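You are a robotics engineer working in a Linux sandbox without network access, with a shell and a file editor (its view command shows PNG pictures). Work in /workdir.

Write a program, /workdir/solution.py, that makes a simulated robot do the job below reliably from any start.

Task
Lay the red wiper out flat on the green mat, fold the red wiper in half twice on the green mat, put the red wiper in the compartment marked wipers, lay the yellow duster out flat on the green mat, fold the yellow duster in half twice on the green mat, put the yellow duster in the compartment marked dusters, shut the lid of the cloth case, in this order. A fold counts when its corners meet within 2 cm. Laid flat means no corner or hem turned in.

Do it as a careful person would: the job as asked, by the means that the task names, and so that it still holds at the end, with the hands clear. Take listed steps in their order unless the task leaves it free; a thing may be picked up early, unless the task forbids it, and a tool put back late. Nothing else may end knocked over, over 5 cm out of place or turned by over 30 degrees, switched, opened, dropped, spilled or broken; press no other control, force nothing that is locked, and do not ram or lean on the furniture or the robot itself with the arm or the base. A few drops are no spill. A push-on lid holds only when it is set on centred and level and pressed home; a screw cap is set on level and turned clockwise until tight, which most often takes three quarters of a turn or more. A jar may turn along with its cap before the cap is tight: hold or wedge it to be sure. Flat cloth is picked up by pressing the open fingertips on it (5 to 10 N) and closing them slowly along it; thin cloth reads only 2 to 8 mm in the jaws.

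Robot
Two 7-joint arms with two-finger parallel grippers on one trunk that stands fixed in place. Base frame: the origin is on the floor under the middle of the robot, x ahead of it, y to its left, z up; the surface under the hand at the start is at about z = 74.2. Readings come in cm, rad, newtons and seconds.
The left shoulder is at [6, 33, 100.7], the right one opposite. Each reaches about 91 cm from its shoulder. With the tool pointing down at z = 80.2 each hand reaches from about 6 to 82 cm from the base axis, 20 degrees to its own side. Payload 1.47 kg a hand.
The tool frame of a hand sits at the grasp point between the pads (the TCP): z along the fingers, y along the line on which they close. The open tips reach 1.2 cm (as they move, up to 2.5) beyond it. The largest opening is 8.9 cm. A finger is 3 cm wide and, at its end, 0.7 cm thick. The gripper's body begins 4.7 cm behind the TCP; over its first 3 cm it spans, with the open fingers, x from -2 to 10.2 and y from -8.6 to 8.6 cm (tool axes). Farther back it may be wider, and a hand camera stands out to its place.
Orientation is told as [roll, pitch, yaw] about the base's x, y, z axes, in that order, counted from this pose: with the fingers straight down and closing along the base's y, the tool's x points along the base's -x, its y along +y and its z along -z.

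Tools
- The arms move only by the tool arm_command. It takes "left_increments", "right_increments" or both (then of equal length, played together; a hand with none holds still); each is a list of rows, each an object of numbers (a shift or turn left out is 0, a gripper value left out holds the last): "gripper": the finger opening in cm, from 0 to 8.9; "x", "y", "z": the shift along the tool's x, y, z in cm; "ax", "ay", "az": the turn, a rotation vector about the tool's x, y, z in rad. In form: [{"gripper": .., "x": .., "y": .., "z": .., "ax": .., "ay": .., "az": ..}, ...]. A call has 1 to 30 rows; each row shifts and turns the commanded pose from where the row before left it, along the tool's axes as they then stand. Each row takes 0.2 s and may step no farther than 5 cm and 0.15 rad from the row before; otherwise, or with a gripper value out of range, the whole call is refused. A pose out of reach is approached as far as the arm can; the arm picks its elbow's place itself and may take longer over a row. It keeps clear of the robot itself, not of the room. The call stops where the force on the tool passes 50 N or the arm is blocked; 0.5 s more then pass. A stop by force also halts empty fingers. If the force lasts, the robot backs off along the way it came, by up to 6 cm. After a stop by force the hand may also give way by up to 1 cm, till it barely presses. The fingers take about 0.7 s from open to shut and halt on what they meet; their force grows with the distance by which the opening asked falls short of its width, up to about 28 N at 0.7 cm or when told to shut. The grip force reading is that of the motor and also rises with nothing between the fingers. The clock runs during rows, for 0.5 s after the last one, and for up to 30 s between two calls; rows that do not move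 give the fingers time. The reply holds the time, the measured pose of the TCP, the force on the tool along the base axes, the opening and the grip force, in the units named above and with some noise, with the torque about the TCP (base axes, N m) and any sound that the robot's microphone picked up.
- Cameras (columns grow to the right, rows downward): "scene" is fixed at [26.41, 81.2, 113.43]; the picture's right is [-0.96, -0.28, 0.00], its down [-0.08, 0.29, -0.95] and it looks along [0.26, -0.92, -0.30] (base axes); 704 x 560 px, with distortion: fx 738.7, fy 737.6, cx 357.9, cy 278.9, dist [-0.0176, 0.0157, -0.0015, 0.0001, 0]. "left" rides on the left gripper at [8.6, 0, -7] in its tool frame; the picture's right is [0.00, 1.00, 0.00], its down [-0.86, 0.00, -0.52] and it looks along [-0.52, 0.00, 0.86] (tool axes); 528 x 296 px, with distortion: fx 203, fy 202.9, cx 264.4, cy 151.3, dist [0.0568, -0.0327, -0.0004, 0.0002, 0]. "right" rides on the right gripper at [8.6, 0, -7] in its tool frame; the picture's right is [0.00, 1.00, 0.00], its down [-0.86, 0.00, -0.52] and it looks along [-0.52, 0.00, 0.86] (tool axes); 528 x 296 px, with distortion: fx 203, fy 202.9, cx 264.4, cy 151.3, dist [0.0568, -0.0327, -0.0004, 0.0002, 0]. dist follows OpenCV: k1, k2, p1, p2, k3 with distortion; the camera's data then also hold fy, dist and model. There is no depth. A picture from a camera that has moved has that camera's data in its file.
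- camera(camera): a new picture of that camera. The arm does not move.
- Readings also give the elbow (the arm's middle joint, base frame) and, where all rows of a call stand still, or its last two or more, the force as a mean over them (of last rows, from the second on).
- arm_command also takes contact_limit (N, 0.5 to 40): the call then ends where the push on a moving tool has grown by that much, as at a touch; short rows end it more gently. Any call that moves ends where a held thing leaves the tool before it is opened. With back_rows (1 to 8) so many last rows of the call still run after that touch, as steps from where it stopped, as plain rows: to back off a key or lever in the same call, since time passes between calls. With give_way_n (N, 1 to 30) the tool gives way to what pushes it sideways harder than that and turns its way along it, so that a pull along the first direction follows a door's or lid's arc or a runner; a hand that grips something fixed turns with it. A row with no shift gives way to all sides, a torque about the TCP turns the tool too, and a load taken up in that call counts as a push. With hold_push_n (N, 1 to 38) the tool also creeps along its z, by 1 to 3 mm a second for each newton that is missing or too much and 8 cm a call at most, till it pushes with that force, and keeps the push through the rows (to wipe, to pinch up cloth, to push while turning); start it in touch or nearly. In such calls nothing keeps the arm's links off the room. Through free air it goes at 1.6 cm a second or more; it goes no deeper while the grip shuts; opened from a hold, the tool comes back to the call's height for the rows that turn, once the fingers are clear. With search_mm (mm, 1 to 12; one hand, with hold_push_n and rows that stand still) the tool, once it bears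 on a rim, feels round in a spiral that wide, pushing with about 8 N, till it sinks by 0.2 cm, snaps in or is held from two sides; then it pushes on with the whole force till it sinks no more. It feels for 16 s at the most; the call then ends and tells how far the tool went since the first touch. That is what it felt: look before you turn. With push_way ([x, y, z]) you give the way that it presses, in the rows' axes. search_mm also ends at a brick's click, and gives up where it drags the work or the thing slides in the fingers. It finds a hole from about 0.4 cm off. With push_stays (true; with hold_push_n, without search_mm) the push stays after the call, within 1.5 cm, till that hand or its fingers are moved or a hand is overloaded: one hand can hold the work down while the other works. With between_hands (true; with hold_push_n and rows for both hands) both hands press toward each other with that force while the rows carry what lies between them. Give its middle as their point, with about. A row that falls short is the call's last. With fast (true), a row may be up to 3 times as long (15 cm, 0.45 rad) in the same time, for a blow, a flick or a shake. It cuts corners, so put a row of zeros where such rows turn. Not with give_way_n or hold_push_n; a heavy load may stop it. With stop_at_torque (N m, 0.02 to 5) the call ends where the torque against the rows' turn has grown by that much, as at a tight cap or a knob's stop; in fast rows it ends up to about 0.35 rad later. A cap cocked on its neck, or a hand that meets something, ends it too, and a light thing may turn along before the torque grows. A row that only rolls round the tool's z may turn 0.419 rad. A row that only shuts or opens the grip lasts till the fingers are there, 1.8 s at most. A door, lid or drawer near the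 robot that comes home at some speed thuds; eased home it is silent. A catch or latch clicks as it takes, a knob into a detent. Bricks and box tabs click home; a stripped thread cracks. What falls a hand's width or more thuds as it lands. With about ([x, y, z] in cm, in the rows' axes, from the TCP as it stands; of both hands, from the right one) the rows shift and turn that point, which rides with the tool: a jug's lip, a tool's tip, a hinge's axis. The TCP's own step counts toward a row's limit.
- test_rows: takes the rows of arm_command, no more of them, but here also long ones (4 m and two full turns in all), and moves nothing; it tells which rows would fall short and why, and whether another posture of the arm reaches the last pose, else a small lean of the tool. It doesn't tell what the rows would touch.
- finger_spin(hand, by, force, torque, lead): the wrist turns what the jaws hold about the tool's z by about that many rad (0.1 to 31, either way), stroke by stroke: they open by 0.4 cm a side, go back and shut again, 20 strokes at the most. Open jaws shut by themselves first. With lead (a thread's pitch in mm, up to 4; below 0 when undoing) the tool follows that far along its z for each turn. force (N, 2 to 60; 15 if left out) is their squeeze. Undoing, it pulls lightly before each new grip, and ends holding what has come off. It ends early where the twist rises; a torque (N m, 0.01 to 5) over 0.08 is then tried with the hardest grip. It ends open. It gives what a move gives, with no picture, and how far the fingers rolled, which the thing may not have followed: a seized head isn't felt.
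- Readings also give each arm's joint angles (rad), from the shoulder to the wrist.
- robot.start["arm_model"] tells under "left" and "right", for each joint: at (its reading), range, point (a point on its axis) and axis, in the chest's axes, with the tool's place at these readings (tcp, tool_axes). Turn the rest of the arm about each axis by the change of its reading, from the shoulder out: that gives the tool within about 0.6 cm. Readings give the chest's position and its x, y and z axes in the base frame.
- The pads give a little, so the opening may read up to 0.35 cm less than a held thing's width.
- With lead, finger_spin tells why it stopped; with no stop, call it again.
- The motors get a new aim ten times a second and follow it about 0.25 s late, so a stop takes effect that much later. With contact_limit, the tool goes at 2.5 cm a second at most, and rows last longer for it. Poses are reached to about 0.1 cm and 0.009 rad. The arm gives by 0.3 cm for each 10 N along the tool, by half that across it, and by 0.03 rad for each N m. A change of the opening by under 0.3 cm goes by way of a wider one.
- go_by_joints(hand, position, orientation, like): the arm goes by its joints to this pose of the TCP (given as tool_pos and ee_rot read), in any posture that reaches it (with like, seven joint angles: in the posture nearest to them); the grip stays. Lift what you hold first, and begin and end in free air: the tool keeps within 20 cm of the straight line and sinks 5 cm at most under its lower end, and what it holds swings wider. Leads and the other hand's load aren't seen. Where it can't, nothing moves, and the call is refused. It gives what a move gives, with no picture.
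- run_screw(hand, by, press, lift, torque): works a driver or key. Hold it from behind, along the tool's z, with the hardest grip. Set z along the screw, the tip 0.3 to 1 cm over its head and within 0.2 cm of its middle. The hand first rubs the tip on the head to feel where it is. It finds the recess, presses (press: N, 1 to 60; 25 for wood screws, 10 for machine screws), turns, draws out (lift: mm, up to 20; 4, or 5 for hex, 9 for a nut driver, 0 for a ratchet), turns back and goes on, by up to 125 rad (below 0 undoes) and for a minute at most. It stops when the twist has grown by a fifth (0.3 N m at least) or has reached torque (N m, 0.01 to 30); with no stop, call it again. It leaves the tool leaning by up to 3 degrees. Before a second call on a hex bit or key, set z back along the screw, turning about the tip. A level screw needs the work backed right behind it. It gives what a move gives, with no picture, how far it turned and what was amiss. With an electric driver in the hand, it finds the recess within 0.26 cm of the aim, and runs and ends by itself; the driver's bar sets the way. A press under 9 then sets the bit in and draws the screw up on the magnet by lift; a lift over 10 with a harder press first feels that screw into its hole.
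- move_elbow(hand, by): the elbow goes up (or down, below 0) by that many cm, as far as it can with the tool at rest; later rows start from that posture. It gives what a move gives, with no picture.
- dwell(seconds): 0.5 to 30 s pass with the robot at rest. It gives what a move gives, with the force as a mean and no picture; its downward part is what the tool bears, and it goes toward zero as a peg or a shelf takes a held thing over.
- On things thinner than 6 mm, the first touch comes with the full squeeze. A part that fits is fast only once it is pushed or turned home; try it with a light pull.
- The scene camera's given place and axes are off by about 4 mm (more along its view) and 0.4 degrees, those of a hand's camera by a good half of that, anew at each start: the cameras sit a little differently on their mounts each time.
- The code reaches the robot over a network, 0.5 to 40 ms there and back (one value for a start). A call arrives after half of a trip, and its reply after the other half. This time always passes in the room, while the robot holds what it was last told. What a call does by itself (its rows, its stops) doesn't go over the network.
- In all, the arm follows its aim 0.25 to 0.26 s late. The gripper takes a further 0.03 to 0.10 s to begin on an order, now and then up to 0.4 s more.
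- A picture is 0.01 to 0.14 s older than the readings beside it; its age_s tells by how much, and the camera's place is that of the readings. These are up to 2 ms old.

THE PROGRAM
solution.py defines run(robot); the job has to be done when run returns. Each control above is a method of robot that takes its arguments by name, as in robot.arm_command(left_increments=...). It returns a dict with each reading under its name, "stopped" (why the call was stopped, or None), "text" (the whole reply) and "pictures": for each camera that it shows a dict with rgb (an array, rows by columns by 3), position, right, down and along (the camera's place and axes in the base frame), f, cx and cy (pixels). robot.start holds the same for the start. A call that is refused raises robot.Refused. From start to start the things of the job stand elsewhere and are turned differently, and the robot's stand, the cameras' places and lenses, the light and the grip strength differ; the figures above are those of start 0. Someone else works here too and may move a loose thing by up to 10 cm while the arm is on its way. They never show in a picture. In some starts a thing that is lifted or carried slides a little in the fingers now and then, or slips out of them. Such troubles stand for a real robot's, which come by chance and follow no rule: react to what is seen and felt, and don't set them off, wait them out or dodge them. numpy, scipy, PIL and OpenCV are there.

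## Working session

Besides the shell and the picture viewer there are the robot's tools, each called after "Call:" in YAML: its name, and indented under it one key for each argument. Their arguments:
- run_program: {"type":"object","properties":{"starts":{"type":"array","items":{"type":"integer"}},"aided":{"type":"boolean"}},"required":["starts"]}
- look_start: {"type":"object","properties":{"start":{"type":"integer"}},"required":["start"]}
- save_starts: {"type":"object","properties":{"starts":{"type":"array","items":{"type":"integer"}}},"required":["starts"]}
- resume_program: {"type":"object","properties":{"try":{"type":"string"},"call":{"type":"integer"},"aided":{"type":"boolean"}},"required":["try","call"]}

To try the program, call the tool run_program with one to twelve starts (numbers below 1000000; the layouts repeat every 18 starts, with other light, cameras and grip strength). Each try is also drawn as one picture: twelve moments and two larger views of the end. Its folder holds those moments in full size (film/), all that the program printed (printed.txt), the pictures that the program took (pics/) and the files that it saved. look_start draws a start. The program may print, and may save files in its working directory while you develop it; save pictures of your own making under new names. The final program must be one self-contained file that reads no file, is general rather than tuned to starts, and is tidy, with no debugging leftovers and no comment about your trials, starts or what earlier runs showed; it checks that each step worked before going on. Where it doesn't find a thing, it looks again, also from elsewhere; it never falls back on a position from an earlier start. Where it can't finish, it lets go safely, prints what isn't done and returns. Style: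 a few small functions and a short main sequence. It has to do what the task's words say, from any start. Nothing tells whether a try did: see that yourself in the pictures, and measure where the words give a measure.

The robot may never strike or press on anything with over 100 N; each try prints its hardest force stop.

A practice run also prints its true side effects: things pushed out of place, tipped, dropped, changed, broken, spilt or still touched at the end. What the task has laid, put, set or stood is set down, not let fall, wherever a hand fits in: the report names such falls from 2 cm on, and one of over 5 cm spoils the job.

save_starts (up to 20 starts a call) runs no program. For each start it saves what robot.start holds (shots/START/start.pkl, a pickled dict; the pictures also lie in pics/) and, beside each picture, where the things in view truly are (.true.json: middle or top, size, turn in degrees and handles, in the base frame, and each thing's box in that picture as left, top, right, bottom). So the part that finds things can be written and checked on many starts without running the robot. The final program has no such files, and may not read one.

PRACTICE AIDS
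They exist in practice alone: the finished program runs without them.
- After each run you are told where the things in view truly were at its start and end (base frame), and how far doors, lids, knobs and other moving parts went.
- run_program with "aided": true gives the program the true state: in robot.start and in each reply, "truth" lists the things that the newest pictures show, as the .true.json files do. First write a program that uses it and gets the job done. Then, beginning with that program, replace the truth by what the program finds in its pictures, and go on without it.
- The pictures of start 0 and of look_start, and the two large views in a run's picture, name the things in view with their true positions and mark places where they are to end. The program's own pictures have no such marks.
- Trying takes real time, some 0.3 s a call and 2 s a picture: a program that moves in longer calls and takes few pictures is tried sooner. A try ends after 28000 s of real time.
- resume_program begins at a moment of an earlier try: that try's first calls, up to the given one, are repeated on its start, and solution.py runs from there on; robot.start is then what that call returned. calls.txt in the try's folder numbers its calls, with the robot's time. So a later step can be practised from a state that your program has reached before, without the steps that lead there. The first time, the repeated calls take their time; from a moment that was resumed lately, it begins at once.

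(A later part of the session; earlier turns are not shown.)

View /workdir/dev/m1.png

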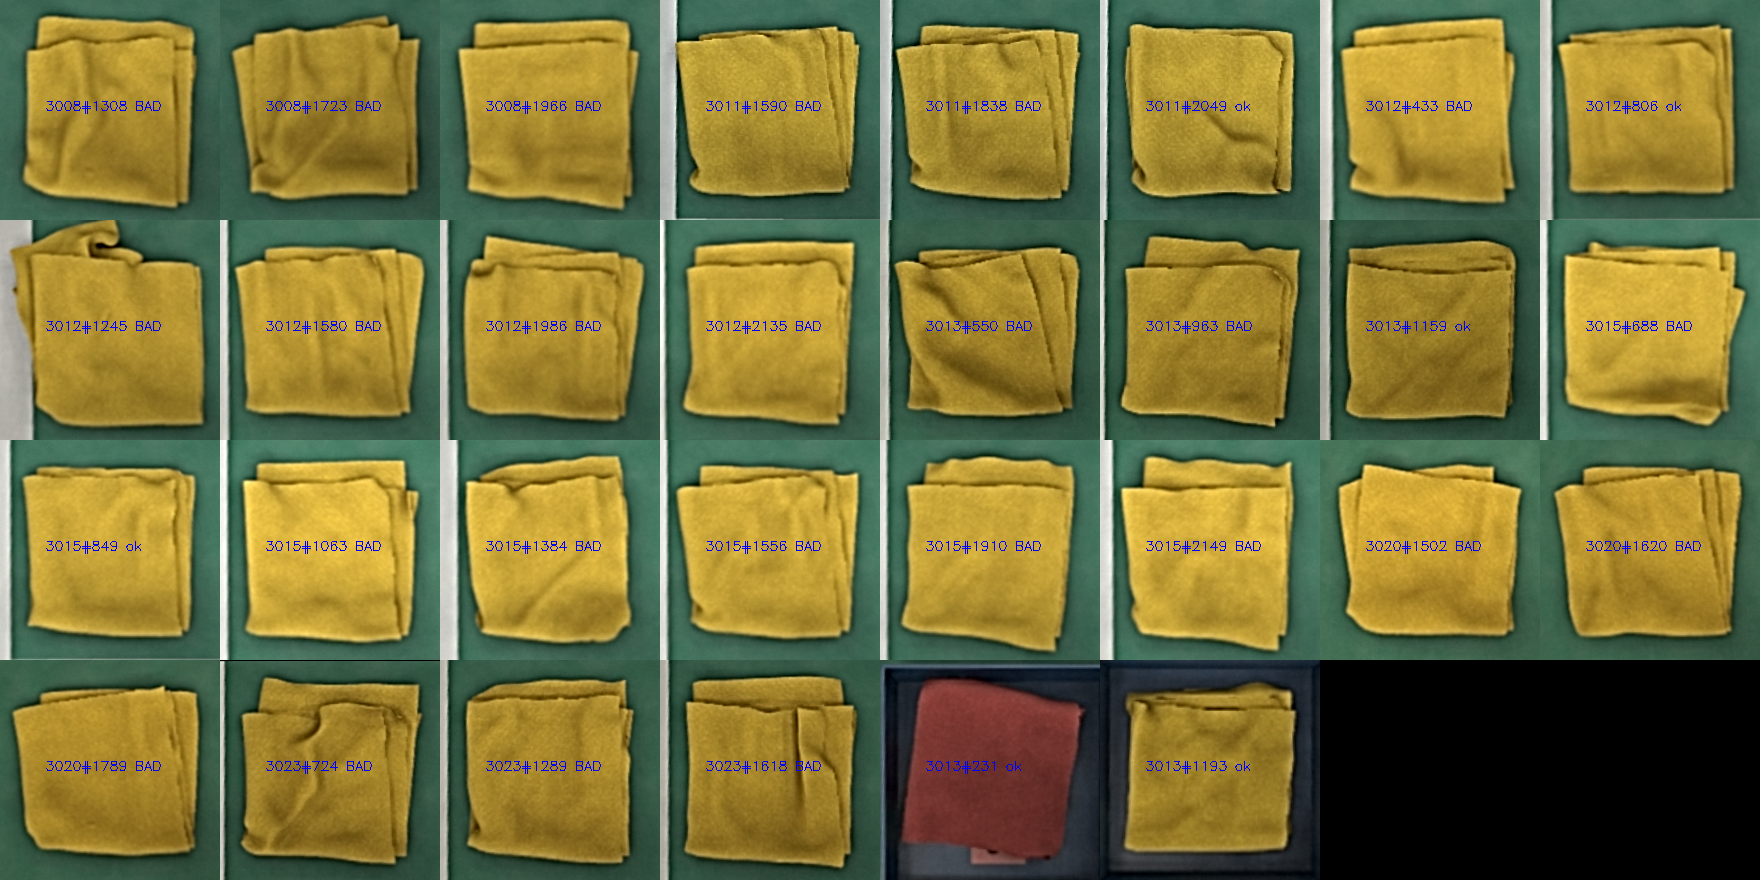

